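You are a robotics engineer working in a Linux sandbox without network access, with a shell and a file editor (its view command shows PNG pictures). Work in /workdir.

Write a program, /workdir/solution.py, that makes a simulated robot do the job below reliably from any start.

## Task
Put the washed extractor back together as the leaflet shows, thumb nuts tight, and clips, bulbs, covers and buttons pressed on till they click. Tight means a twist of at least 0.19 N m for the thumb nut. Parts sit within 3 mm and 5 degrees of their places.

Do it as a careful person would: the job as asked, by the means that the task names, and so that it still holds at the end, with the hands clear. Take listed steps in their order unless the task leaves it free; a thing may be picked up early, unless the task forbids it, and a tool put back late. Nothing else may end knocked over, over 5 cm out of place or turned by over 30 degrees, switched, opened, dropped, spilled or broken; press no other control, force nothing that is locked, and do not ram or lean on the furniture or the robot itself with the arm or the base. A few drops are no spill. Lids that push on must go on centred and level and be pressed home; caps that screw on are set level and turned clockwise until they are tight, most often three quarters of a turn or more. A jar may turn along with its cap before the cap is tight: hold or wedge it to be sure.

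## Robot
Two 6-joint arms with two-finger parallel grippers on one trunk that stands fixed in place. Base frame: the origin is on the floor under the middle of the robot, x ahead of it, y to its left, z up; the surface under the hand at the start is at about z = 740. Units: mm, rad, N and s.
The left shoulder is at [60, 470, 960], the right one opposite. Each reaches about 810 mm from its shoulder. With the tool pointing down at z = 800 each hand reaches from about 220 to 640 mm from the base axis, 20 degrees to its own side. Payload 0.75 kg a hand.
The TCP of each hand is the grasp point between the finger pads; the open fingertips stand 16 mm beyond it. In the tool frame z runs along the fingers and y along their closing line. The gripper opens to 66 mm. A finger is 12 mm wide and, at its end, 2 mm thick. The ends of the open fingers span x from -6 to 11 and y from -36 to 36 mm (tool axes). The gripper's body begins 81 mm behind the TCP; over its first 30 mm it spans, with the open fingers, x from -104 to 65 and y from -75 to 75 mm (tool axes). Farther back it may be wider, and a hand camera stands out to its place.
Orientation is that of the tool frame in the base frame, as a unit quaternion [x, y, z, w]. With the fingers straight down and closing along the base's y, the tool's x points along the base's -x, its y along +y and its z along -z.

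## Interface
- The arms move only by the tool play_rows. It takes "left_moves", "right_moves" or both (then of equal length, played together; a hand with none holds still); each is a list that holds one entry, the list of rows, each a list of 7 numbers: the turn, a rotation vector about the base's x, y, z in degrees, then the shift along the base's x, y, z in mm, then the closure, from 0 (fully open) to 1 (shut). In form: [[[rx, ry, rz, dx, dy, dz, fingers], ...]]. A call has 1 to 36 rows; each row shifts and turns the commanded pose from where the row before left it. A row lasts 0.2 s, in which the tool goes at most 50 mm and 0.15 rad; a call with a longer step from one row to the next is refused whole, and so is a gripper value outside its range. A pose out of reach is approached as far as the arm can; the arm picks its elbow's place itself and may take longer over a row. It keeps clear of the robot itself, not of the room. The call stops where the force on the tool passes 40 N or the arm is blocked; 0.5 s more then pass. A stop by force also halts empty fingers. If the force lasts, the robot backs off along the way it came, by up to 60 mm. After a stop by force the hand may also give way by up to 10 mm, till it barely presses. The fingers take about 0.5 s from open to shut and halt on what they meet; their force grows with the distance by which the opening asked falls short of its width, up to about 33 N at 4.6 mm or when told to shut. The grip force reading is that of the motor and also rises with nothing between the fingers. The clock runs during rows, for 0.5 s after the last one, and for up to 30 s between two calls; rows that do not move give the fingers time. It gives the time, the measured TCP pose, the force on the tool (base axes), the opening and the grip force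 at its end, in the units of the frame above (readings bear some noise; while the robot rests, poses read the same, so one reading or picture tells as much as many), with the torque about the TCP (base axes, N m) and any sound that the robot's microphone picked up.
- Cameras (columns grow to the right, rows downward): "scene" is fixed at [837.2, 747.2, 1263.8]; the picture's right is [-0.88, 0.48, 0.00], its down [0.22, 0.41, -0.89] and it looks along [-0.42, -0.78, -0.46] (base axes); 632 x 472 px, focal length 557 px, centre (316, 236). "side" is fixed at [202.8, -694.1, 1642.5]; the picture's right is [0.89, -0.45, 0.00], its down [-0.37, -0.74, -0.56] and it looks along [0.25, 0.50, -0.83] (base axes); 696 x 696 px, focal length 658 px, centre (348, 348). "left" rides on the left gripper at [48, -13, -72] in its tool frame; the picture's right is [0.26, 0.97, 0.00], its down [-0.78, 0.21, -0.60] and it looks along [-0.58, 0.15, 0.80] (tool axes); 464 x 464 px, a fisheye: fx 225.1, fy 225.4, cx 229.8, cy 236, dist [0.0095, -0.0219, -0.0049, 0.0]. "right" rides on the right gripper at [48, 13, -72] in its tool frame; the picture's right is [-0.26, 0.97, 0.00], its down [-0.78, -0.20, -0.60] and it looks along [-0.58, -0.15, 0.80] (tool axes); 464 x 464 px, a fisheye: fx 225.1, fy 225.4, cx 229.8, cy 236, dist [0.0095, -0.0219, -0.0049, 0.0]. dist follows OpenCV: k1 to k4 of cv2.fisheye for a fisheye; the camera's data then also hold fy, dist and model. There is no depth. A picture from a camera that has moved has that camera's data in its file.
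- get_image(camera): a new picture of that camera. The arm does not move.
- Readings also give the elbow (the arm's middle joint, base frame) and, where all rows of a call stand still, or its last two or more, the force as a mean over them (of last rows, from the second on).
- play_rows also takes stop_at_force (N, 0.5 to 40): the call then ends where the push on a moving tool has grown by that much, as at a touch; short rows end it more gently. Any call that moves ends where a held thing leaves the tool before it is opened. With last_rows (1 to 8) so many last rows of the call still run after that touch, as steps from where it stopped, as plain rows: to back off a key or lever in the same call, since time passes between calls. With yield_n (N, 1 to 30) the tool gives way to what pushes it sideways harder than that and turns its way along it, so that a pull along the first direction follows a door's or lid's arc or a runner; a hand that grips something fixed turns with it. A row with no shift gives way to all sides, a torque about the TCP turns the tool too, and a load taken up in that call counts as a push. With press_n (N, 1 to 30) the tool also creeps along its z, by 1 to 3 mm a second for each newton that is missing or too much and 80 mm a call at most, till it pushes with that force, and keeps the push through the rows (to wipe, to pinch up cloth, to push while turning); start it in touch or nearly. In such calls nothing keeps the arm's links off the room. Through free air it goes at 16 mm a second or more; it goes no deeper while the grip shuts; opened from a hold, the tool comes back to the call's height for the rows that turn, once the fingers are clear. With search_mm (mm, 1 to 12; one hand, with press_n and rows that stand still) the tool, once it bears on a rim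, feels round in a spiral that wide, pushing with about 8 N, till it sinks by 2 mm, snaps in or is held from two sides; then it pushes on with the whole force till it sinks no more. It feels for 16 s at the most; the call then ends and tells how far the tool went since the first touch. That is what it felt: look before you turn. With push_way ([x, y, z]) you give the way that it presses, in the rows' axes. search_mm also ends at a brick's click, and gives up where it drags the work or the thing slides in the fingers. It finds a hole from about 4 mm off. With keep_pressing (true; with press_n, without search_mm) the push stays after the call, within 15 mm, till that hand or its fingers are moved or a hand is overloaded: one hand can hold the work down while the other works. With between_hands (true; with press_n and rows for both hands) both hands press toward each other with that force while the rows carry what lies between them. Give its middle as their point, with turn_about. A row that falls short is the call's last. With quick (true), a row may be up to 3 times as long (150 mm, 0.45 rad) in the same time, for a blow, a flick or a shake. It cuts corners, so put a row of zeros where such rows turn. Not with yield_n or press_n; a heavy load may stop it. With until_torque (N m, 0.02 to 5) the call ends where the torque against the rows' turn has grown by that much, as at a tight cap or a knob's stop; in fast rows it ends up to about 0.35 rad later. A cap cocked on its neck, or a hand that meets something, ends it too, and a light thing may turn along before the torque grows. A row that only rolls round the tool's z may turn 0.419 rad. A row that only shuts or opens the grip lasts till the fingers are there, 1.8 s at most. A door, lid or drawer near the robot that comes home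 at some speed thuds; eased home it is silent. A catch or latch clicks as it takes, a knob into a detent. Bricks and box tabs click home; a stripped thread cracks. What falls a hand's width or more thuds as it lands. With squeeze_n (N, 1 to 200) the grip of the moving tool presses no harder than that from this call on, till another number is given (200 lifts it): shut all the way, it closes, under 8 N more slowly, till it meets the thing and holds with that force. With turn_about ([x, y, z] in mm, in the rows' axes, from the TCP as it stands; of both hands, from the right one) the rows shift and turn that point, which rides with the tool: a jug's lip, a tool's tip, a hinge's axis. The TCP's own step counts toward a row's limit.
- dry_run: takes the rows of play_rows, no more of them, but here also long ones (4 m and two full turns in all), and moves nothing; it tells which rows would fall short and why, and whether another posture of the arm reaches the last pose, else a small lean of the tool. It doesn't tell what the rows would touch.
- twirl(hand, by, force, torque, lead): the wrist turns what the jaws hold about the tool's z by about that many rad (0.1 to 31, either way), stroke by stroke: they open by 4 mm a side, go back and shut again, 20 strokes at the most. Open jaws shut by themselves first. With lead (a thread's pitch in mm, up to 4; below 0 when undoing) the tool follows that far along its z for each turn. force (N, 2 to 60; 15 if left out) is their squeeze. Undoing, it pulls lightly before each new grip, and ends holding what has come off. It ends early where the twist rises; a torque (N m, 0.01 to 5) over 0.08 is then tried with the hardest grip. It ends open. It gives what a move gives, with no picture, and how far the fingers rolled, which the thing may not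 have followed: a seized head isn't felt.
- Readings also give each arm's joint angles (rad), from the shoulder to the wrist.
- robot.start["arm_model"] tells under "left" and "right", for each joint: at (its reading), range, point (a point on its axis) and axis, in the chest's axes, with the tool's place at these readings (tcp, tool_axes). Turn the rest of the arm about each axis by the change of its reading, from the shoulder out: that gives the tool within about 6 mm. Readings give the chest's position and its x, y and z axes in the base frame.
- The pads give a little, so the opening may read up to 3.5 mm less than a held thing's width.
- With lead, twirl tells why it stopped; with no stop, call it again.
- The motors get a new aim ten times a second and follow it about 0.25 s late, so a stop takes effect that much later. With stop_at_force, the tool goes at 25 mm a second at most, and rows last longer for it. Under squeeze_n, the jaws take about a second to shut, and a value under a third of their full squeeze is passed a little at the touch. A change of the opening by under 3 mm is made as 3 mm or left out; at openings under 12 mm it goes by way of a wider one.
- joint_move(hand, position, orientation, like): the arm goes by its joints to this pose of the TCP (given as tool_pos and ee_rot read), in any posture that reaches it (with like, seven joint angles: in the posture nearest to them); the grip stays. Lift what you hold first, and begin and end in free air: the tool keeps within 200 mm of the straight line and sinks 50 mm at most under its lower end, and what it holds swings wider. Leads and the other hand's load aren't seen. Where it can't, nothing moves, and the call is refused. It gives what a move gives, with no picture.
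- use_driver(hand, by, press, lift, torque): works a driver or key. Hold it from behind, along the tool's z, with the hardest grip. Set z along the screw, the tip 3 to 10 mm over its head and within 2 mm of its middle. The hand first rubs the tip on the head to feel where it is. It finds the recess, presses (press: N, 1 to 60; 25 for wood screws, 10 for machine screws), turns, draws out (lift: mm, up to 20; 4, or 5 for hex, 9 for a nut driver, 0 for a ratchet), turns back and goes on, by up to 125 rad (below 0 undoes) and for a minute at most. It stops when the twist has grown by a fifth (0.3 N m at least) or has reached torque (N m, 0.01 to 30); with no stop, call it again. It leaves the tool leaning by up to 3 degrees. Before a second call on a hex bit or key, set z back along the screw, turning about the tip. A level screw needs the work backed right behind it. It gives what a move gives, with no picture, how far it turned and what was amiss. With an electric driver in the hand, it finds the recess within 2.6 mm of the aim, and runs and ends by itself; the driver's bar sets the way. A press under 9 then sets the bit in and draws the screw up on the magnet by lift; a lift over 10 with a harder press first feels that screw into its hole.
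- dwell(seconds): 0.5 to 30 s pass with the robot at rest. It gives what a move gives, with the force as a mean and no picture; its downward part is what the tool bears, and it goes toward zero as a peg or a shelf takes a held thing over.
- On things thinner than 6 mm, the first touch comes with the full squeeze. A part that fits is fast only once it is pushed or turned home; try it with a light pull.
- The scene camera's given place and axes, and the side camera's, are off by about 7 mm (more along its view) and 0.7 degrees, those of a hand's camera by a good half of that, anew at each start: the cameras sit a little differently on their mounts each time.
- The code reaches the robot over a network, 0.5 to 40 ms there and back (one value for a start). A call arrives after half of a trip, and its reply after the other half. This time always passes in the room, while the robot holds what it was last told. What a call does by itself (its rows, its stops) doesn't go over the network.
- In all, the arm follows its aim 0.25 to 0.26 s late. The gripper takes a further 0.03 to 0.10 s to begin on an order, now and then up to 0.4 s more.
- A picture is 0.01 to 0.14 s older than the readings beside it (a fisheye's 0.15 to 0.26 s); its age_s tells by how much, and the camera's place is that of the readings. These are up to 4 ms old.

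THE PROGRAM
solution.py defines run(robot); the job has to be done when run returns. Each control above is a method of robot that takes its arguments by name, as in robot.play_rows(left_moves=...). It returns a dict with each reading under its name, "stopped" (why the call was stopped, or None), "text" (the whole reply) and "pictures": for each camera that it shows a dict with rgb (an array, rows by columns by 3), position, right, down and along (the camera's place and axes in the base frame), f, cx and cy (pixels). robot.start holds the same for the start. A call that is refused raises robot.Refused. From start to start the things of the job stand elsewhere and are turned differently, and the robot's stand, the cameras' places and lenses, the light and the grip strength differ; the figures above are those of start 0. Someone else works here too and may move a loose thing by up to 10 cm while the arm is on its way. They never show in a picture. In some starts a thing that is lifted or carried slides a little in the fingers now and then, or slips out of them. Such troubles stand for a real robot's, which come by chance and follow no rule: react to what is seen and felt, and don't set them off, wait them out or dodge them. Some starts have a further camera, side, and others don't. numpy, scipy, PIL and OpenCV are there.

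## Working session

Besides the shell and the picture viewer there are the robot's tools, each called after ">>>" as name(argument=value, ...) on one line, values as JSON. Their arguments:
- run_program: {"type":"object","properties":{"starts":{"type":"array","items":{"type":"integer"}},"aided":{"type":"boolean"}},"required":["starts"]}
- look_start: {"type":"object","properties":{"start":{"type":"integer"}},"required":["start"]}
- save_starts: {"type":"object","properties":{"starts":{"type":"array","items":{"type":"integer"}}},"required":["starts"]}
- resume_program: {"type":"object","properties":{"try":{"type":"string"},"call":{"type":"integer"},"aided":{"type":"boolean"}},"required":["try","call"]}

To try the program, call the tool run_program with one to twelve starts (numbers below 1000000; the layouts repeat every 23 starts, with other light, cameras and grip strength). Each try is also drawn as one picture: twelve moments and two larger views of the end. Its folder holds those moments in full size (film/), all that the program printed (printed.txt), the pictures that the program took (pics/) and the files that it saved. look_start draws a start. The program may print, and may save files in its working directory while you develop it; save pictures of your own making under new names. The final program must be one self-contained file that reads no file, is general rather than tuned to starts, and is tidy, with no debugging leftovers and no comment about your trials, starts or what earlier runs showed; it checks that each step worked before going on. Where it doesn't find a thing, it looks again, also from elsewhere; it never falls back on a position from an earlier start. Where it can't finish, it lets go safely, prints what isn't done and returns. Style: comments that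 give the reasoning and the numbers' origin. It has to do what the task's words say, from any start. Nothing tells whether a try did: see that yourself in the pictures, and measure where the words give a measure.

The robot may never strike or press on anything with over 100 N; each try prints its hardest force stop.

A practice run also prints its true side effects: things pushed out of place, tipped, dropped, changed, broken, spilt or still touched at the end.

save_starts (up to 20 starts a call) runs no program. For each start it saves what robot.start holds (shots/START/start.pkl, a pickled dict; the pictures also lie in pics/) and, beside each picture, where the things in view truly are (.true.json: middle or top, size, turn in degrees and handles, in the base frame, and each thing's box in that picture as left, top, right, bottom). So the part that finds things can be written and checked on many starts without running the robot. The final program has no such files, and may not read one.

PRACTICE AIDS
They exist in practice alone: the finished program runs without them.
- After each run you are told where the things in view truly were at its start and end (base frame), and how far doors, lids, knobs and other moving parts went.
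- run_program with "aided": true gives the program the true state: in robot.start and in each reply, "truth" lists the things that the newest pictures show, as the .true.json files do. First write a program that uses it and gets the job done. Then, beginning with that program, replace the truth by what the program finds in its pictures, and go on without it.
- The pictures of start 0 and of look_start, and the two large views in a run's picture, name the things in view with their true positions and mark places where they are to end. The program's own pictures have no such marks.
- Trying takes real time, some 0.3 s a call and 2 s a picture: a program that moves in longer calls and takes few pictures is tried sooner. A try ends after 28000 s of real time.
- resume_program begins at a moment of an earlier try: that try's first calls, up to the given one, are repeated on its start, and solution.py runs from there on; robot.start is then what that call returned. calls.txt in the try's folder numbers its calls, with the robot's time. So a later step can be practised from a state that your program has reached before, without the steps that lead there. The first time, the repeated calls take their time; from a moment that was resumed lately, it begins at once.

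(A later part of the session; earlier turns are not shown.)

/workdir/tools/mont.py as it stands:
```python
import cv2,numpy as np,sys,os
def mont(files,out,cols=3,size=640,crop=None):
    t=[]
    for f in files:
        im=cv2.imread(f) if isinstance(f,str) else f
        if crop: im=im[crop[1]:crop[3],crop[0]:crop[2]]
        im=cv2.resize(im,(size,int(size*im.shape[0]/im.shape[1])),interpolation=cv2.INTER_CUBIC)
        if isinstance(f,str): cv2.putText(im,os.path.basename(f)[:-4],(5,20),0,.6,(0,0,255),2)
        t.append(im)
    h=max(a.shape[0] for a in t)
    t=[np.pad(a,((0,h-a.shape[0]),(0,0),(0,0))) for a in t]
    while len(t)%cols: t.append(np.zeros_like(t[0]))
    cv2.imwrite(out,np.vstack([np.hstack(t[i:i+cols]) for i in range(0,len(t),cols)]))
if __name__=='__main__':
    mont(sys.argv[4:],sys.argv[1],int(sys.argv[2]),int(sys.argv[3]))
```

```bash
cd /workdir; cut -c1-260 runs/008_start1/notes.txt | grep -v checkpoint | head -130
```

```text
64 t80 [('impeller', [351.0, 403.0], 0.98), ('charcoal filter', [618.0, -295.0], 0.96), ('clip', [294.0, -79.0], 1.0), ('clip', [469.0, 252.0], 1.0), ('grease filter', [610.0, -411.0], np.float64(0.89)), ('guard', [425.0, -401.0], 0.86), ('charcoal filter', [5
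64 t80 MOVE impeller left 15 15 83
66 t107 l find impeller merit=0.91 moved=[0.5 -1.7 -0.1 -0.0 -0.1 0.0]
68 t108 l find impeller merit=0.94 moved=[-0.6 -0.7 0.8 -0.1 0.0 0.0]
71 t112 l grip  off=[-0.2 0.1 0.5 -0.1 0.3 -0.1] width=21.10 force=33.00
74 t118 l sight impeller held=0.88 slid=[1.1 0.2 -1.0 -0.2 0.0 0.1] body=0.74 n=125 off=[-2.1 -0.9 -1.2 -0.5 0.1 0.3]
79 t122 l sight impeller held=0.90 slid=[0.1 -0.0 -0.1 0.1 0.1 -0.0] body=0.80 n=110 off=[-0.9 -0.4 0.7 -0.6 0.1 0.3]
84 t126 l sight impeller held=0.93 slid=[0.0 -0.1 -0.0 0.1 0.0 -0.0] body=0.84 n=110 off=[-0.6 0.1 0.9 -0.7 0.1 0.5]
84 t126 l offered  at=[0.5 0.3 3.0 0.1 -0.1 -0.0] w=21.10 F=[5.0 -5.4 -1.8] Tq=[9.0 7.0 -12.0]
85 t137    > play_rows the left tool went since the first touch: [-4.2, 1.9, -29.2] | stopped in row 5 (left hand): it sank and bears again, or is held from two sides; the commanded pose is now the measured one
85 t137 l pressed  at=[2.6 -0.0 -36.7 2.6 -2.0 -0.0] w=21.10 F=[-2.2 3.1 1.3] Tq=[-2.0 -7.0 5.0]
86 t137 l sight impeller held=0.59 slid=[0.3 0.2 -0.2 -0.4 2.3 0.2] body=0.89 n=88 off=[1.2 -1.2 -0.4 0.1 -0.0 -0.0]
86 t137 l seen  at=[-0.1 -0.1 -35.9 0.0 -0.6 0.0] w=21.10 F=[-2.2 3.1 1.3] Tq=[-2.0 -7.0 5.0]
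89 t140 l after impeller 
89 t140 MOVE thumb nut left 15 15 62
91 t144 l find thumb nut merit=0.85 moved=[0.7 -1.2 -2.0 -0.0 -0.0 0.0]
93 t145 l find thumb nut merit=0.78 moved=[-0.2 -0.4 0.3 0.0 0.0 0.0]
97 t150 l grip  off=[-0.2 0.1 0.6 -0.0 -0.1 -0.1] width=23.40 force=33.30
100 t155 l sight thumb nut held=0.60 slid=[-0.1 0.6 3.0 0.1 -0.1 -0.0] body=0.94 n=165 off=[1.1 -0.6 -0.5 -0.0 0.1 0.1]
105 t159 l sight thumb nut held=0.76 slid=[-0.8 0.3 0.6 -0.1 -0.7 0.1] body=0.99 n=133 off=[1.0 -0.6 0.2 0.0 -0.0 -0.0]
108 t161 l sight thumb nut held=0.70 slid=[-0.2 0.0 0.0 -0.1 -1.0 0.1] body=0.99 n=140 off=[1.0 -0.9 -0.2 -0.0 0.0 -0.0]
108 t161 l offered  at=[0.5 -0.3 -1.0 -0.0 -1.1 0.0] w=23.40 F=[-8.4 9.8 -0.1] Tq=[-9.0 -5.0 -5.0]
109 t180    > play_rows the left tool went since the first touch: [0.8, -0.7, -1.9]
109 t180 l pressed  at=[5.6 -0.6 -17.1 -0.5 -2.1 -0.0] w=23.40 F=[-8.1 6.9 8.0] Tq=[-6.0 -10.0 5.0]
110 t182 l turned  at=[5.7 -0.7 -18.0 -1.6 -2.0 0.0] w=23.40 F=[-11.8 7.6 7.9] Tq=[8.0 -22.0 11.0]
114 t189 l turned  at=[1.2 -0.0 -25.5 -2.4 -1.1 0.0] w=21.80 F=[-14.8 12.1 0.0] Tq=[-8.0 -24.0 8.0]
118 t196 l turned  at=[9.8 -1.7 -10.5 -1.4 -3.0 0.0] w=23.00 F=[-8.4 5.6 3.7] Tq=[4.0 -35.0 11.0]
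122 t202 l turned  at=[3.9 -0.7 -20.4 -2.0 -1.7 0.0] w=23.40 F=[-12.4 9.3 1.0] Tq=[5.0 -25.0 8.0]
126 t209 l turned  at=[6.9 -1.4 -15.1 -2.3 -2.2 0.0] w=23.80 F=[-12.9 8.9 3.1] Tq=[9.0 -32.0 11.0]
130 t216 l turned  at=[3.8 -0.6 -17.4 -2.0 -1.6 -0.0] w=23.80 F=[-9.4 7.8 2.5] Tq=[12.0 -21.0 8.0]
134 t223 l turned  at=[7.2 -1.5 -17.1 -1.9 -2.1 -0.0] w=23.40 F=[-4.9 3.0 -0.5] Tq=[5.0 -22.0 9.0]
138 t230 l turned  at=[4.8 -0.6 -16.2 -1.9 -2.0 -0.0] w=23.40 F=[-13.3 10.9 4.0] Tq=[11.0 -35.0 9.0]
142 t235 l sight thumb nut held=0.79 slid=[1.0 -0.2 -1.6 -0.1 -1.3 0.1] body=0.86 n=106 off=[1.2 -1.4 0.6 -0.2 0.3 0.5]
142 t235 l seen  at=[4.3 -0.1 -16.3 0.6 -3.5 0.0] w=23.80 F=[-1.5 2.6 -2.1] Tq=[-36.0 -5.0 -6.0]
145 t238 l after thumb nut 
145 t238 MOVE guard right -20 -20 95
148 t246 r find guard merit=0.93 moved=[0.7 -0.2 -0.4 -0.2 0.1 0.0]
150 t247 r find guard merit=0.00 moved=[-0.4 0.0 1.9 -0.2 0.0 -2.1]
150 t247 setback the guard isn't where it was
150 t247 MOVE guard right -20 -20 95
152 t249 r find guard merit=0.91 moved=[15.0 -25.1 -0.3 0.2 -0.1 0.3]
152 t249 setback the guard has moved
152 t249 MOVE guard right -20 -20 95
154 t251 r find guard merit=0.91 moved=[0.6 -1.3 0.3 -0.2 0.1 0.0]
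156 t252 r find guard merit=0.88 moved=[0.4 1.4 0.3 -0.1 0.1 0.1]
160 t257 r grip  off=[0.3 0.1 1.0 0.2 0.1 0.0] width=22.60 force=32.60
163 t265 r sight guard held=0.89 slid=[0.1 -0.0 -0.3 0.1 -0.2 0.1] body=0.95 n=306 off=[0.6 -1.6 -2.0 -0.2 0.0 0.0]
168 t269 r sight guard held=0.88 slid=[0.2 0.0 -0.0 -0.2 1.1 0.3] body=0.89 n=294 off=[0.1 -0.8 -0.0 -0.2 0.1 0.0]
173 t273 r sight guard held=0.83 slid=[0.0 -0.1 -0.0 -0.2 -0.1 0.2] body=0.92 n=287 off=[-0.1 -1.1 0.1 -0.1 0.1 0.0]
173 t273 r offered  at=[0.0 2.1 15.7 0.2 -0.1 -0.1] w=22.60 F=[8.0 10.3 -2.3] Tq=[-5.0 10.0 5.0]
174 t279    > play_rows the right tool went since the first touch: [-0.4, 0.4, -9.7] | stopped in row 5 (right hand): it sank and bears again, or is held from two sides; the commanded pose is now the measured one
174 t279 r pressed  at=[-1.8 2.5 3.3 1.8 1.6 0.1] w=22.60 F=[-0.7 -1.0 2.0] Tq=[-2.0 -1.0 0.0]
175 t279 r sight guard held=0.78 slid=[-0.5 -0.0 -0.1 0.2 -1.9 -0.2] body=0.99 n=268 off=[-0.1 -1.0 -0.1 -0.1 0.1 0.0]
175 t279 r seen  at=[-1.5 2.0 3.5 0.1 0.8 0.4] w=22.60 F=[-0.7 -1.0 2.0] Tq=[-2.0 -1.0 0.0]
178 t282 r after guard 
178 t282 MOVE thumb nut right 15 15 59
180 t290 r find thumb nut merit=0.81 moved=[0.1 0.6 -0.8 -0.0 -0.0 -0.0]
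182 t291 r find thumb nut merit=0.81 moved=[-0.3 0.1 0.3 -0.0 -0.0 -0.0]
186 t296 r grip  off=[0.7 -0.4 0.7 -0.0 -0.0 0.3] width=23.80 force=32.80
189 t301 r sight thumb nut held=0.69 slid=[-0.5 -0.2 -0.5 -0.0 -0.4 0.0] body=1.00 n=349 off=[-0.1 -0.9 -0.2 0.0 0.0 -0.0]
194 t305 r sight thumb nut held=0.69 slid=[-0.2 0.2 0.3 -0.0 -0.4 0.0] body=0.95 n=295 off=[-0.1 -1.1 0.4 -0.1 0.1 -0.0]
199 t309 r sight thumb nut held=0.69 slid=[0.1 -0.0 -0.1 0.0 -0.1 -0.0] body=0.93 n=303 off=[0.6 -1.8 -1.3 -0.2 -0.1 0.0]
199 t309 r offered  at=[1.8 -0.3 19.4 -0.0 -0.6 -0.0] w=23.80 F=[2.4 2.5 0.4] Tq=[-8.0 5.0 1.0]
200 t318    > play_rows the right tool went since the first touch: [0.4, 0.2, -3.7] | stopped in row 5 (right hand): it sank and bears again, or is held from two sides; the commanded pose is now the measured one
200 t318 r pressed  at=[3.3 0.6 9.8 -0.0 -0.8 -0.0] w=23.40 F=[1.7 4.5 4.1] Tq=[8.0 6.0 -3.0]
201 t320 r turned  at=[3.0 1.4 10.3 -0.6 -2.4 -0.0] w=23.40 F=[-9.7 -15.5 -0.4] Tq=[37.0 2.0 9.0]
205 t328 r turned  at=[3.5 1.7 11.2 -0.8 -2.0 -0.0] w=23.80 F=[-1.8 -3.2 3.6] Tq=[-6.0 18.0 6.0]
209 t334 r turned  at=[3.6 1.8 10.8 -0.4 -2.1 -0.0] w=23.80 F=[-7.6 -13.5 1.1] Tq=[26.0 4.0 11.0]
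213 t342 r turned  at=[2.9 1.7 8.0 -0.7 -2.1 0.0] w=23.40 F=[-7.5 -13.0 -0.3] Tq=[32.0 -10.0 12.0]
217 t350 r turned  at=[2.8 1.4 11.2 -0.9 -1.9 -0.0] w=23.40 F=[-7.9 -15.4 3.3] Tq=[18.0 10.0 14.0]
221 t356 r turned  at=[3.1 1.7 10.6 -1.1 -1.8 0.0] w=23.40 F=[-9.5 -16.6 4.4] Tq=[27.0 5.0 18.0]
225 t364 r turned  at=[3.3 1.5 10.0 -0.8 -1.6 0.0] w=23.80 F=[-7.0 -14.0 1.4] Tq=[33.0 4.0 12.0]
229 t370 r turned  at=[3.6 1.7 10.0 -0.5 -1.9 0.0] w=23.80 F=[-7.3 -13.7 1.6] Tq=[34.0 -4.0 14.0]
233 t376 r sight thumb nut held=0.65 slid=[-1.2 -0.6 1.2 0.0 -0.1 -0.0] body=0.91 n=263 off=[-0.3 -1.1 0.0 -0.1 0.0 -0.1]
233 t376 r seen  at=[3.5 -0.3 6.3 0.1 0.5 0.0] w=23.80 F=[6.8 10.5 0.2] Tq=[-28.0 0.0 -5.0]
236 t379 r after thumb nut 
236 t379 MOVE thumb nut right -35 -35 112
238 t383 r find thumb nut merit=0.96 moved=[-0.2 0.5 -0.5 -0.1 0.0 -0.0]
240 t384 r find thumb nut merit=0.90 moved=[-0.2 0.4 -0.1 -0.1 0.1 -0.0]
243 t388 r grip  off=[-1.3 0.2 -0.2 -0.0 -0.0 -0.1] width=23.40 force=33.00
246 t395 r sight thumb nut held=0.78 slid=[0.3 -0.1 -0.1 0.0 1.4 0.0] body=0.91 n=260 off=[-0.4 -0.1 0.5 -0.2 -0.1 0.2]
251 t399 r sight thumb nut held=0.78 slid=[0.1 0.0 -0.4 0.1 0.1 0.1] body=0.91 n=252 off=[0.2 -0.3 0.7 -0.3 -0.1 0.2]
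256 t402 r sight thumb nut held=0.77 slid=[-0.0 -0.0 0.3 0.1 0.2 0.1] body=0.90 n=247 off=[-0.1 -0.4 0.4 -0.3 -0.2 0.2]
256 t402 r offered  at=[-1.3 2.7 21.1 0.2 0.5 -0.0] w=23.40 F=[-5.6 -4.4 1.5] Tq=[-5.0 10.0 4.0]
257 t413    > play_rows the right tool went since the first touch: [-4.4, -2.0, -4.3] | stopped in row 5 (right hand): it sank and bears again, or is held from two sides; the commanded pose is now the measured one
257 t413 r pressed  at=[-0.7 -0.0 10.2 -0.8 2.2 0.0] w=23.40 F=[-5.6 -5.0 4.2] Tq=[5.0 -30.0 -10.0]
258 t414    > play_rows right hand out of reach, approached as far as the arm can: row 3 (row 3: joint 6 at its end (1 is at the shoulder); short by 3.0 mm and 0.087 rad)
258 t414 r turned  at=[-0.7 -0.0 10.4 -0.7 2.3 0.0] w=23.40 F=[10.3 11.9 -5.4] Tq=[0.0 33.0 7.0]
260 t416    > play_rows right hand out of reach, approached as far as the arm can: row 1 (row 1: joint 6 at its end (1 is at the shoulder); short by 3.0 mm and 0.122 rad)
262 t419    > play_rows right hand out of reach, approached as far as the arm can: row 3 (row 3: joint 6 at its end (1 is at the shoulder); short by 3.0 mm and 0.087 rad)
262 t419 r turned  at=[-1.4 -0.1 16.3 -1.1 2.6 0.0] w=23.40 F=[10.1 7.6 -4.9] Tq=[6.0 -16.0 1.0]
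264 t421    > play_rows right hand out of reach, approached as far as the arm can: row 1 (row 1: joint 6 at its end (1 is at the shoulder); short by 4.0 mm and 0.122 rad)
266 t423    > play_rows right hand out of reach, approached as far as the arm can: row 3 (row 3: joint 6 at its end (1 is at the shoulder); short by 2.0 mm and 0.087 rad)
266 t423 r turned  at=[-2.7 -3.4 26.4 -1.2 3.7 -0.0] w=0.00 F=[9.0 8.0 -3.4] Tq=[-7.0 4.0 5.0]
268 t425    > play_rows right hand out of reach, approached as far as the arm can: row 1 (row 1: joint 6 at its end (1 is at the shoulder); short by 5.0 mm and 0.122 rad)
270 t428    > play_rows right hand out of reach, approached as far as the arm can: row 3 (row 3: joint 6 at its end (1 is at the shoulder); short by 2.0 mm and 0.087 rad)
270 t428 r turned  at=[-1.4 -3.6 26.4 -1.3 3.3 -0.0] w=0.00 F=[9.0 7.2 -3.1] Tq=[-2.0 4.0 6.0]
272 t430    > play_rows right hand out of reach, approached as far as the arm can: row 1 (row 1: joint 6 at its end (1 is at the shoulder); short by 4.0 mm and 0.122 rad)
274 t433    > play_rows right hand out of reach, approached as far as the arm can: row 3 (row 3: joint 6 at its end (1 is at the shoulder); short by 2.0 mm and 0.087 rad)
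274 t433 r turned  at=[-2.0 -3.1 28.1 -1.2 3.5 0.0] w=0.00 F=[5.2 5.0 -2.4] Tq=[-10.0 7.0 6.0]
276 t435    > play_rows right hand out of reach, approached as far as the arm can: row 1 (row 1: joint 6 at its end (1 is at the shoulder); short by 5.0 mm and 0.122 rad)
278 t438    > play_rows right hand out of reach, approached as far as the arm can: row 3 (row 3: joint 6 at its end (1 is at the shoulder); short by 2.0 mm and 0.087 rad)
278 t438 r turned  at=[0.0 -3.8 28.3 -1.4 2.8 -0.0] w=0.00 F=[-1.7 -2.4 -0.8] Tq=[4.0 -5.0 7.0]
280 t440    > play_rows right hand out of reach, approached as far as the arm can: row 1 (row 1: joint 6 at its end (1 is at the shoulder); short by 6.0 mm and 0.122 rad)
282 t443    > play_rows right hand out of reach, approached as far as the arm can: row 3 (row 3: joint 6 at its end (1 is at the shoulder); short by 2.0 mm and 0.087 rad)
282 t443 r turned  at=[-1.5 -5.6 28.1 -1.4 3.5 0.0] w=0.00 F=[2.9 2.0 -0.3] Tq=[-4.0 7.0 5.0]
284 t445    > play_rows right hand out of reach, approached as far as the arm can: row 1 (row 1: joint 6 at its end (1 is at the shoulder); short by 5.0 mm and 0.122 rad)
286 t447    > play_rows right hand out of reach, approached as far as the arm can: row 3 (row 3: joint 6 at its end (1 is at the shoulder); short by 2.0 mm and 0.087 rad)
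286 t447 r turned  at=[-0.1 -8.6 24.9 -1.7 3.1 -0.0] w=0.00 F=[-2.6 -1.3 0.9] Tq=[-4.0 5.0 4.0]
288 t450    > play_rows right hand out of reach, approached as far as the arm can: row 1 (row 1: joint 6 at its end (1 is at the shoulder); short by 5.0 mm and 0.122 rad)
290 t451 r sight thumb nut held=0.04 slid=[0.2 0.0 0.1 0.0 -0.0 0.0] body=0.90 n=231 off=[-0.2 -1.5 0.2 -0.2 -0.1 -0.1]
290 t451 r seen  at=[-2.0 -7.0 25.0 -1.5 3.2 -0.0] w=0.00 F=[-0.8 -0.7 -0.6] Tq=[5.0 -6.0 6.0]
293 t454 r after thumb nut 
293 t454 MOVE charcoal filter left 0 0 44
296 t462 l find charcoal filter merit=0.84 moved=[-0.6 1.8 -2.0 0.0 0.0 -0.1]
298 t463 l find charcoal filter merit=0.79 moved=[-0.7 -1.3 1.2 0.1 -0.0 0.1]
302 t468 l grip  off=[0.0 0.0 0.1 -0.3 0.0 -0.0] width=7.00 force=33.00
305 t472 l sight charcoal filter held=1.00 slid=[0.4 0.1 0.2 -0.1 -0.1 0.1] body=0.69 n=93 off=[0.4 -4.3 -0.6 0.3 -0.7 -0.4]
310 t476 l sight charcoal filter held=0.99 slid=[0.0 0.1 0.1 -0.0 0.0 -0.0] body=0.96 n=54 off=[1.1 -1.1 -1.3 -0.2 0.1 -0.4]
314 t479 l sight charcoal filter held=0.84 slid=[-0.1 0.4 -1.5 -0.2 1.7 0.2] body=0.91 n=89 off=[0.8 -1.4 -1.6 -0.1 0.1 -0.4]
314 t479 l offered  at=[-0.3 -0.1 5.6 1.8 -0.3 -0.2] w=7.00 F=[3.1 -2.7 -0.9] Tq=[4.0 -12.0 3.0]
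315 t494    > play_rows the left tool went since the first touch: [-2.8, 4.8, -24.9] | stopped in row 5 (left hand): it sank and bears again, or is held from two sides; the commanded pose is now the measured one
315 t494 l pressed  at=[1.2 1.9 -30.8 0.5 1.2 -0.7] w=7.00 F=[3.5 -2.4 4.0] Tq=[33.0 9.0 4.0]
316 t494 l sight charcoal filter held=0.84 slid=[0.2 -0.7 -0.3 -0.1 -0.3 -0.7] body=0.92 n=72 off=[1.3 -2.1 -1.9 0.2 0.1 -0.5]
316 t494 l seen  at=[1.0 1.6 -30.2 0.4 1.2 0.1] w=7.00 F=[3.5 -2.4 4.0] Tq=[33.0 9.0 4.0]
319 t496 l after charcoal filter 
319 t496 MOVE charcoal filter right 8 8 61
322 t504 r find charcoal filter merit=0.77 moved=[0.4 0.6 0.5 -0.2 0.0 0.1]
324 t505 r find charcoal filter merit=0.77 moved=[0.2 0.1 -0.1 -0.1 0.0 -0.0]
327 t509 r grip  off=[-0.1 -0.6 0.3 -0.1 -0.4 0.1] width=7.00 force=33.20
```

View /workdir/runs/008_start1/film.png

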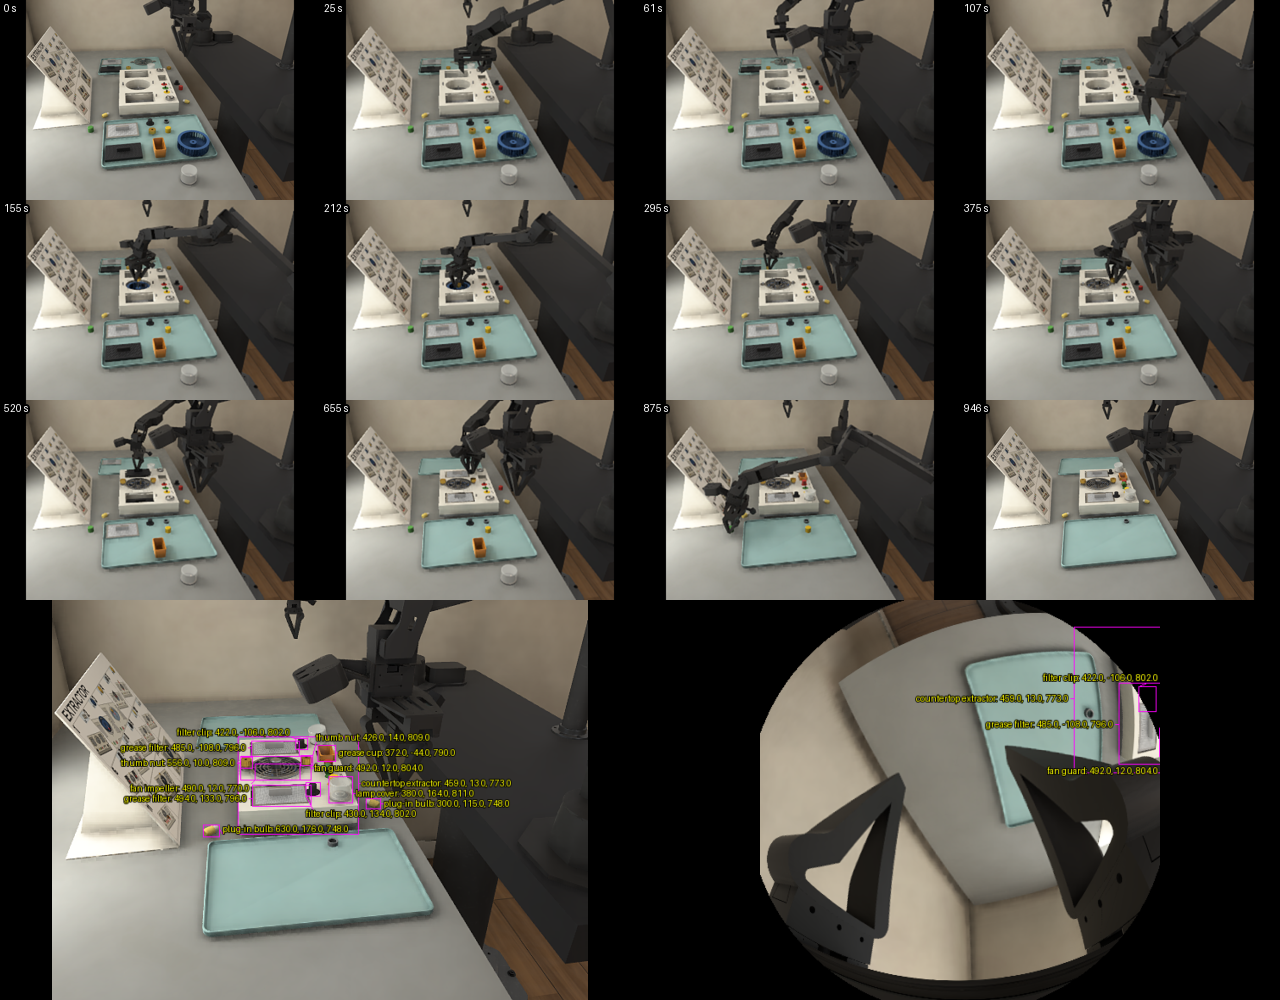

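```bash
cd /workdir; grep -v -e checkpoint -e ' find ' -e after -e 'sight' runs/008_start1/notes.txt | sed 's/ F=.*//; s/play_rows the [a-z]* tool went since the first touch//; s/stopped in row 5 ([a-z]* hand)://; s/; the commanded pose.*//' | awk '$1>327' | cut -c1-190; cd runs/008_start1; python3 ../../tools/mont.py ../../v/m1.png 3 620 o/0108* o/0142* o/0145* o/0178* o/0233* o/0236*
```

```text
340 t521 r offered  at=[-0.0 -0.3 2.1 0.0 0.3 0.1] w=7.00
341 t538    > : [-2.5, -6.6, -24.2] |  it sank and bears again, or is held from two sides
341 t538 r pressed  at=[-0.7 -4.5 -31.8 -2.9 -2.7 0.3] w=7.00
342 t538 r seen  at=[-0.8 -3.4 -29.9 -0.8 -2.5 0.3] w=7.00
345 t541 MOVE grease filter left 0 0 41
353 t554 l grip  off=[-1.0 -0.0 0.3 -0.1 -0.0 -0.1] width=6.60 force=32.70
364 t564 l offered  at=[1.0 -0.4 3.1 -1.1 -0.1 -0.2] w=6.60
365 t582    > : [-0.4, 2.5, -4.3]
365 t582 l pressed  at=[1.6 -1.9 -7.6 -2.4 1.1 -1.5] w=7.00
366 t582 l seen  at=[1.0 -0.6 -5.4 -1.7 0.6 -0.8] w=7.00
369 t585 MOVE grease filter right 0 0 43
378 t598 r grip  off=[1.2 -0.3 1.2 0.2 0.5 -0.1] width=6.60 force=34.00
391 t610 r offered  at=[3.1 -1.3 4.3 -0.8 -0.5 0.0] w=6.60
392 t622    > : [-4.2, -5.9, -7.2] |  it sank and bears again, or is held from two sides
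392 t622 r pressed  at=[0.4 0.4 -5.5 -1.7 -3.3 0.0] w=7.00
393 t622 r seen  at=[-0.8 1.8 -5.4 -0.1 -3.0 -0.3] w=7.00
396 t625 MOVE clip right 0 0 39
404 t636 r grip  off=[0.5 1.3 2.0 -0.2 -0.0 0.3] width=25.70 force=33.20
417 t647 r offered  at=[-0.0 0.8 15.3 0.7 -0.6 0.0] w=25.70
418 t655    > : [-0.3, -1.0, -9.8] | heard: snap |  it sank and bears again, or is held from two sides
418 t655 r pressed  at=[0.9 0.9 -2.1 1.3 -1.0 0.0] w=25.70
419 t655 r seen  at=[1.1 0.4 -0.8 1.7 -1.6 -0.0] w=25.70
422 t658 MOVE clip left 0 0 40
431 t670 l grip  off=[-1.7 0.3 -4.7 -0.4 -0.2 0.5] width=14.40 force=33.60
432 t672    > play_rows stops so far: 1, the hardest at 40 N
433 t674    > play_rows stops so far: 1, the hardest at 40 N
435 t675    > play_rows stops so far: 1, the hardest at 40 N
436 t676    > play_rows stops so far: 1, the hardest at 40 N
437 t677    > play_rows stops so far: 1, the hardest at 40 N
438 t678    > play_rows stops so far: 1, the hardest at 40 N
440 t679    > play_rows stops so far: 1, the hardest at 40 N
441 t680    > play_rows stops so far: 1, the hardest at 40 N
442 t681    > play_rows stops so far: 1, the hardest at 40 N
443 t682    > play_rows stops so far: 1, the hardest at 40 N
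444 t682 l offered  at=[0.7 -0.7 15.4 -0.9 -0.9 0.0] w=14.40
445 t690    > : [-0.5, 0.7, -13.1] | heard: snap | stops so far: 1, the hardest at 40 N |  it sank and bears again, or is held from two sides
445 t690 l pressed  at=[1.8 -1.5 -4.0 -2.2 -2.7 -0.0] w=14.40
446 t690 l seen  at=[0.7 -0.3 -0.9 -1.4 -2.4 0.0] w=14.40
447 t691    > play_rows stops so far: 1, the hardest at 40 N
448 t692    > play_rows stops so far: 1, the hardest at 40 N
449 t692 skip bulb
449 t692 skip bulb
449 t692 MOVE lamp cover right 0 0 21
450 t698    > play_rows stops so far: 1, the hardest at 40 N
451 t700    > play_rows stops so far: 1, the hardest at 40 N
453 t702    > play_rows stops so far: 1, the hardest at 40 N
455 t703    > play_rows stops so far: 1, the hardest at 40 N
456 t704    > play_rows stops so far: 1, the hardest at 40 N
457 t705    > play_rows stops so far: 1, the hardest at 40 N
458 t706    > play_rows stops so far: 1, the hardest at 40 N
458 t706 r grip  off=[0.3 1.5 1.2 -0.3 0.0 -0.1] width=40.60 force=32.70
459 t708    > play_rows stops so far: 1, the hardest at 40 N
460 t710    > play_rows stops so far: 1, the hardest at 40 N
462 t711    > play_rows stops so far: 1, the hardest at 40 N
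463 t712    > play_rows stops so far: 1, the hardest at 40 N
465 t713    > play_rows stops so far: 1, the hardest at 40 N
466 t714    > play_rows stops so far: 1, the hardest at 40 N
467 t715    > play_rows stops so far: 1, the hardest at 40 N
468 t716    > play_rows stops so far: 1, the hardest at 40 N
469 t716 r offered  at=[2.2 -1.0 32.6 -0.1 0.1 0.0] w=40.60
470 t735    > : [0.2, -0.1, -0.9] | stops so far: 1, the hardest at 40 N
470 t735 r pressed  at=[8.4 3.6 6.4 1.0 -2.2 -0.0] w=40.60
471 t735 r seen  at=[7.6 4.4 6.0 0.3 -2.6 0.0] w=40.60
472 t737    > play_rows stops so far: 1, the hardest at 40 N
473 t738    > play_rows stops so far: 1, the hardest at 40 N
474 t738 MOVE lamp cover left 0 0 21
475 t743    > play_rows stops so far: 1, the hardest at 40 N
476 t744    > play_rows stops so far: 1, the hardest at 40 N
478 t746    > play_rows stops so far: 1, the hardest at 40 N
480 t747    > play_rows stops so far: 1, the hardest at 40 N
481 t748    > play_rows stops so far: 1, the hardest at 40 N
482 t749    > play_rows stops so far: 1, the hardest at 40 N
483 t750    > play_rows stops so far: 1, the hardest at 40 N
483 t750 l grip  off=[-0.3 -1.4 0.4 0.0 0.3 -0.0] width=41.30 force=32.90
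484 t752    > play_rows stops so far: 1, the hardest at 40 N
485 t756    > play_rows stops so far: 1, the hardest at 40 N
487 t757    > play_rows stops so far: 1, the hardest at 40 N
488 t758    > play_rows stops so far: 1, the hardest at 40 N
489 t759    > play_rows stops so far: 1, the hardest at 40 N
490 t760    > play_rows stops so far: 1, the hardest at 40 N
492 t761    > play_rows stops so far: 1, the hardest at 40 N
493 t762    > play_rows stops so far: 1, the hardest at 40 N
494 t763    > play_rows stops so far: 1, the hardest at 40 N
495 t764    > play_rows stops so far: 1, the hardest at 40 N
496 t764 l offered  at=[1.1 3.3 35.2 -0.0 -0.1 -0.0] w=41.30
497 t783    > : [-1.3, -0.8, -4.1] | stops so far: 1, the hardest at 40 N
497 t783 l pressed  at=[4.4 2.1 2.1 -0.3 -1.4 0.0] w=41.30
498 t783 l seen  at=[1.6 -0.4 4.3 -0.5 1.1 0.0] w=41.30
499 t785    > play_rows stops so far: 1, the hardest at 40 N
500 t786    > play_rows stops so far: 1, the hardest at 40 N
501 t786 MOVE grease cup left -10 -10 64
502 t789    > play_rows stops so far: 1, the hardest at 40 N
504 t790    > play_rows stops so far: 1, the hardest at 40 N
506 t792    > play_rows stops so far: 1, the hardest at 40 N
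507 t792    > play_rows stops so far: 1, the hardest at 40 N
508 t793    > play_rows stops so far: 1, the hardest at 40 N
509 t795    > play_rows stops so far: 1, the hardest at 40 N
509 t795 l grip  off=[-0.9 1.2 -1.4 0.3 0.1 0.2] width=32.80 force=32.80
510 t796    > play_rows stops so far: 1, the hardest at 40 N
511 t803    > play_rows stops so far: 1, the hardest at 40 N
513 t804    > play_rows stops so far: 1, the hardest at 40 N
514 t805    > play_rows stops so far: 1, the hardest at 40 N
515 t806    > play_rows stops so far: 1, the hardest at 40 N
516 t807    > play_rows stops so far: 1, the hardest at 40 N
518 t808    > play_rows stops so far: 1, the hardest at 40 N
519 t809    > play_rows stops so far: 1, the hardest at 40 N
520 t810    > play_rows stops so far: 1, the hardest at 40 N
521 t811    > play_rows stops so far: 1, the hardest at 40 N
522 t811 l offered  at=[0.4 0.0 2.3 0.2 -0.2 -0.1] w=32.80
523 t830    > : [-3.0, 3.8, -1.4] | stops so far: 1, the hardest at 40 N
523 t830 l pressed  at=[1.6 -0.9 -16.2 1.8 -3.0 -0.5] w=32.80
524 t830 l seen  at=[0.4 -0.7 -15.0 1.7 -2.7 -0.3] w=32.80
525 t832    > play_rows stops so far: 1, the hardest at 40 N
526 t833    > play_rows stops so far: 1, the hardest at 40 N
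527 t833 MOVE red button left 0 0 28
528 t840    > play_rows stops so far: 1, the hardest at 40 N
530 t841    > play_rows stops so far: 1, the hardest at 40 N
532 t842    > play_rows stops so far: 1, the hardest at 40 N
533 t843    > play_rows stops so far: 1, the hardest at 40 N
534 t844    > play_rows stops so far: 1, the hardest at 40 N
535 t846    > play_rows stops so far: 1, the hardest at 40 N
535 t846 l grip  off=[1.3 -3.0 -0.2 0.2 0.2 0.3] width=18.70 force=32.80
536 t847    > play_rows stops so far: 1, the hardest at 40 N
537 t849    > play_rows stops so far: 1, the hardest at 40 N
539 t850    > play_rows stops so far: 1, the hardest at 40 N
540 t851    > play_rows stops so far: 1, the hardest at 40 N
541 t852    > play_rows stops so far: 1, the hardest at 40 N
542 t853    > play_rows stops so far: 1, the hardest at 40 N
544 t854    > play_rows stops so far: 1, the hardest at 40 N
545 t855    > play_rows stops so far: 1, the hardest at 40 N
546 t856    > play_rows stops so far: 1, the hardest at 40 N
547 t857    > play_rows stops so far: 1, the hardest at 40 N
548 t857 l offered  at=[-0.5 0.1 14.4 -0.1 0.0 0.0] w=18.70
549 t863    > : [-0.5, 3.8, -8.4] | stops so far: 1, the hardest at 40 N |  it sank and bears again, or is held from two sides
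549 t863 l pressed  at=[1.7 -1.2 -3.2 -2.2 -0.8 -0.0] w=18.70
550 t863 l seen  at=[2.0 -1.3 -3.2 -2.2 -0.9 -0.0] w=18.70
551 t864    > play_rows stops so far: 1, the hardest at 40 N
552 t866    > play_rows stops so far: 1, the hardest at 40 N
553 t866 MOVE green button left 21 21 76
554 t870    > play_rows stops so far: 1, the hardest at 40 N
556 t871    > play_rows stops so far: 1, the hardest at 40 N
558 t873    > play_rows stops so far: 1, the hardest at 40 N
559 t874    > play_rows stops so far: 1, the hardest at 40 N
560 t875    > play_rows stops so far: 1, the hardest at 40 N
561 t876    > play_rows stops so far: 1, the hardest at 40 N
561 t876 l grip  off=[-0.1 -0.9 0.7 0.1 0.0 -0.1] width=18.70 force=32.80
562 t878    > play_rows stops so far: 1, the hardest at 40 N
563 t881    > play_rows stops so far: 1, the hardest at 40 N
565 t883    > play_rows stops so far: 1, the hardest at 40 N
566 t884    > play_rows stops so far: 1, the hardest at 40 N
568 t884    > play_rows stops so far: 1, the hardest at 40 N
569 t886    > play_rows stops so far: 1, the hardest at 40 N
570 t886 l offered  at=[-0.1 -0.3 14.0 0.0 0.2 0.0] w=18.70
571 t904    > : [-0.7, -0.5, -1.6] | stops so far: 1, the hardest at 40 N
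571 t904 l pressed  at=[7.6 -5.1 5.1 -1.4 -3.1 0.0] w=18.70
572 t904 l seen  at=[7.9 -4.2 5.5 -1.3 -3.3 0.0] w=18.70
573 t905    > play_rows stops so far: 1, the hardest at 40 N
574 t906    > play_rows stops so far: 1, the hardest at 40 N
575 t906 MOVE yellow button left 0 0 27
576 t910    > play_rows stops so far: 1, the hardest at 40 N
578 t911    > play_rows stops so far: 1, the hardest at 40 N
580 t913    > play_rows stops so far: 1, the hardest at 40 N
581 t914    > play_rows stops so far: 1, the hardest at 40 N
582 t915    > play_rows stops so far: 1, the hardest at 40 N
583 t916    > play_rows stops so far: 1, the hardest at 40 N
583 t916 l grip  off=[0.9 -2.2 0.7 -0.3 0.4 0.6] width=17.90 force=33.20
584 t917    > play_rows stops so far: 1, the hardest at 40 N
585 t920    > play_rows stops so far: 1, the hardest at 40 N
587 t921    > play_rows stops so far: 1, the hardest at 40 N
588 t922    > play_rows stops so far: 1, the hardest at 40 N
589 t923    > play_rows stops so far: 1, the hardest at 40 N
590 t924    > play_rows stops so far: 1, the hardest at 40 N
592 t925    > play_rows stops so far: 1, the hardest at 40 N
593 t926    > play_rows stops so far: 1, the hardest at 40 N
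594 t927    > play_rows stops so far: 1, the hardest at 40 N
595 t928    > play_rows stops so far: 1, the hardest at 40 N
596 t928 l offered  at=[0.7 0.8 14.1 -0.0 0.0 -0.0] w=17.90
597 t938    > : [-3.5, 4.6, -8.9] | stops so far: 1, the hardest at 40 N |  it sank and bears again, or is held from two sides
597 t938 l pressed  at=[2.4 -0.8 -3.0 -1.9 -2.3 -0.0] w=17.60
598 t938 l seen  at=[2.1 -1.0 -2.7 -1.8 -2.3 -0.0] w=17.60
599 t939    > play_rows stops so far: 1, the hardest at 40 N
600 t940    > play_rows stops so far: 1, the hardest at 40 N
602 t945    > play_rows stops so far: 1, the hardest at 40 N
603 t946    > play_rows stops so far: 1, the hardest at 40 N
```

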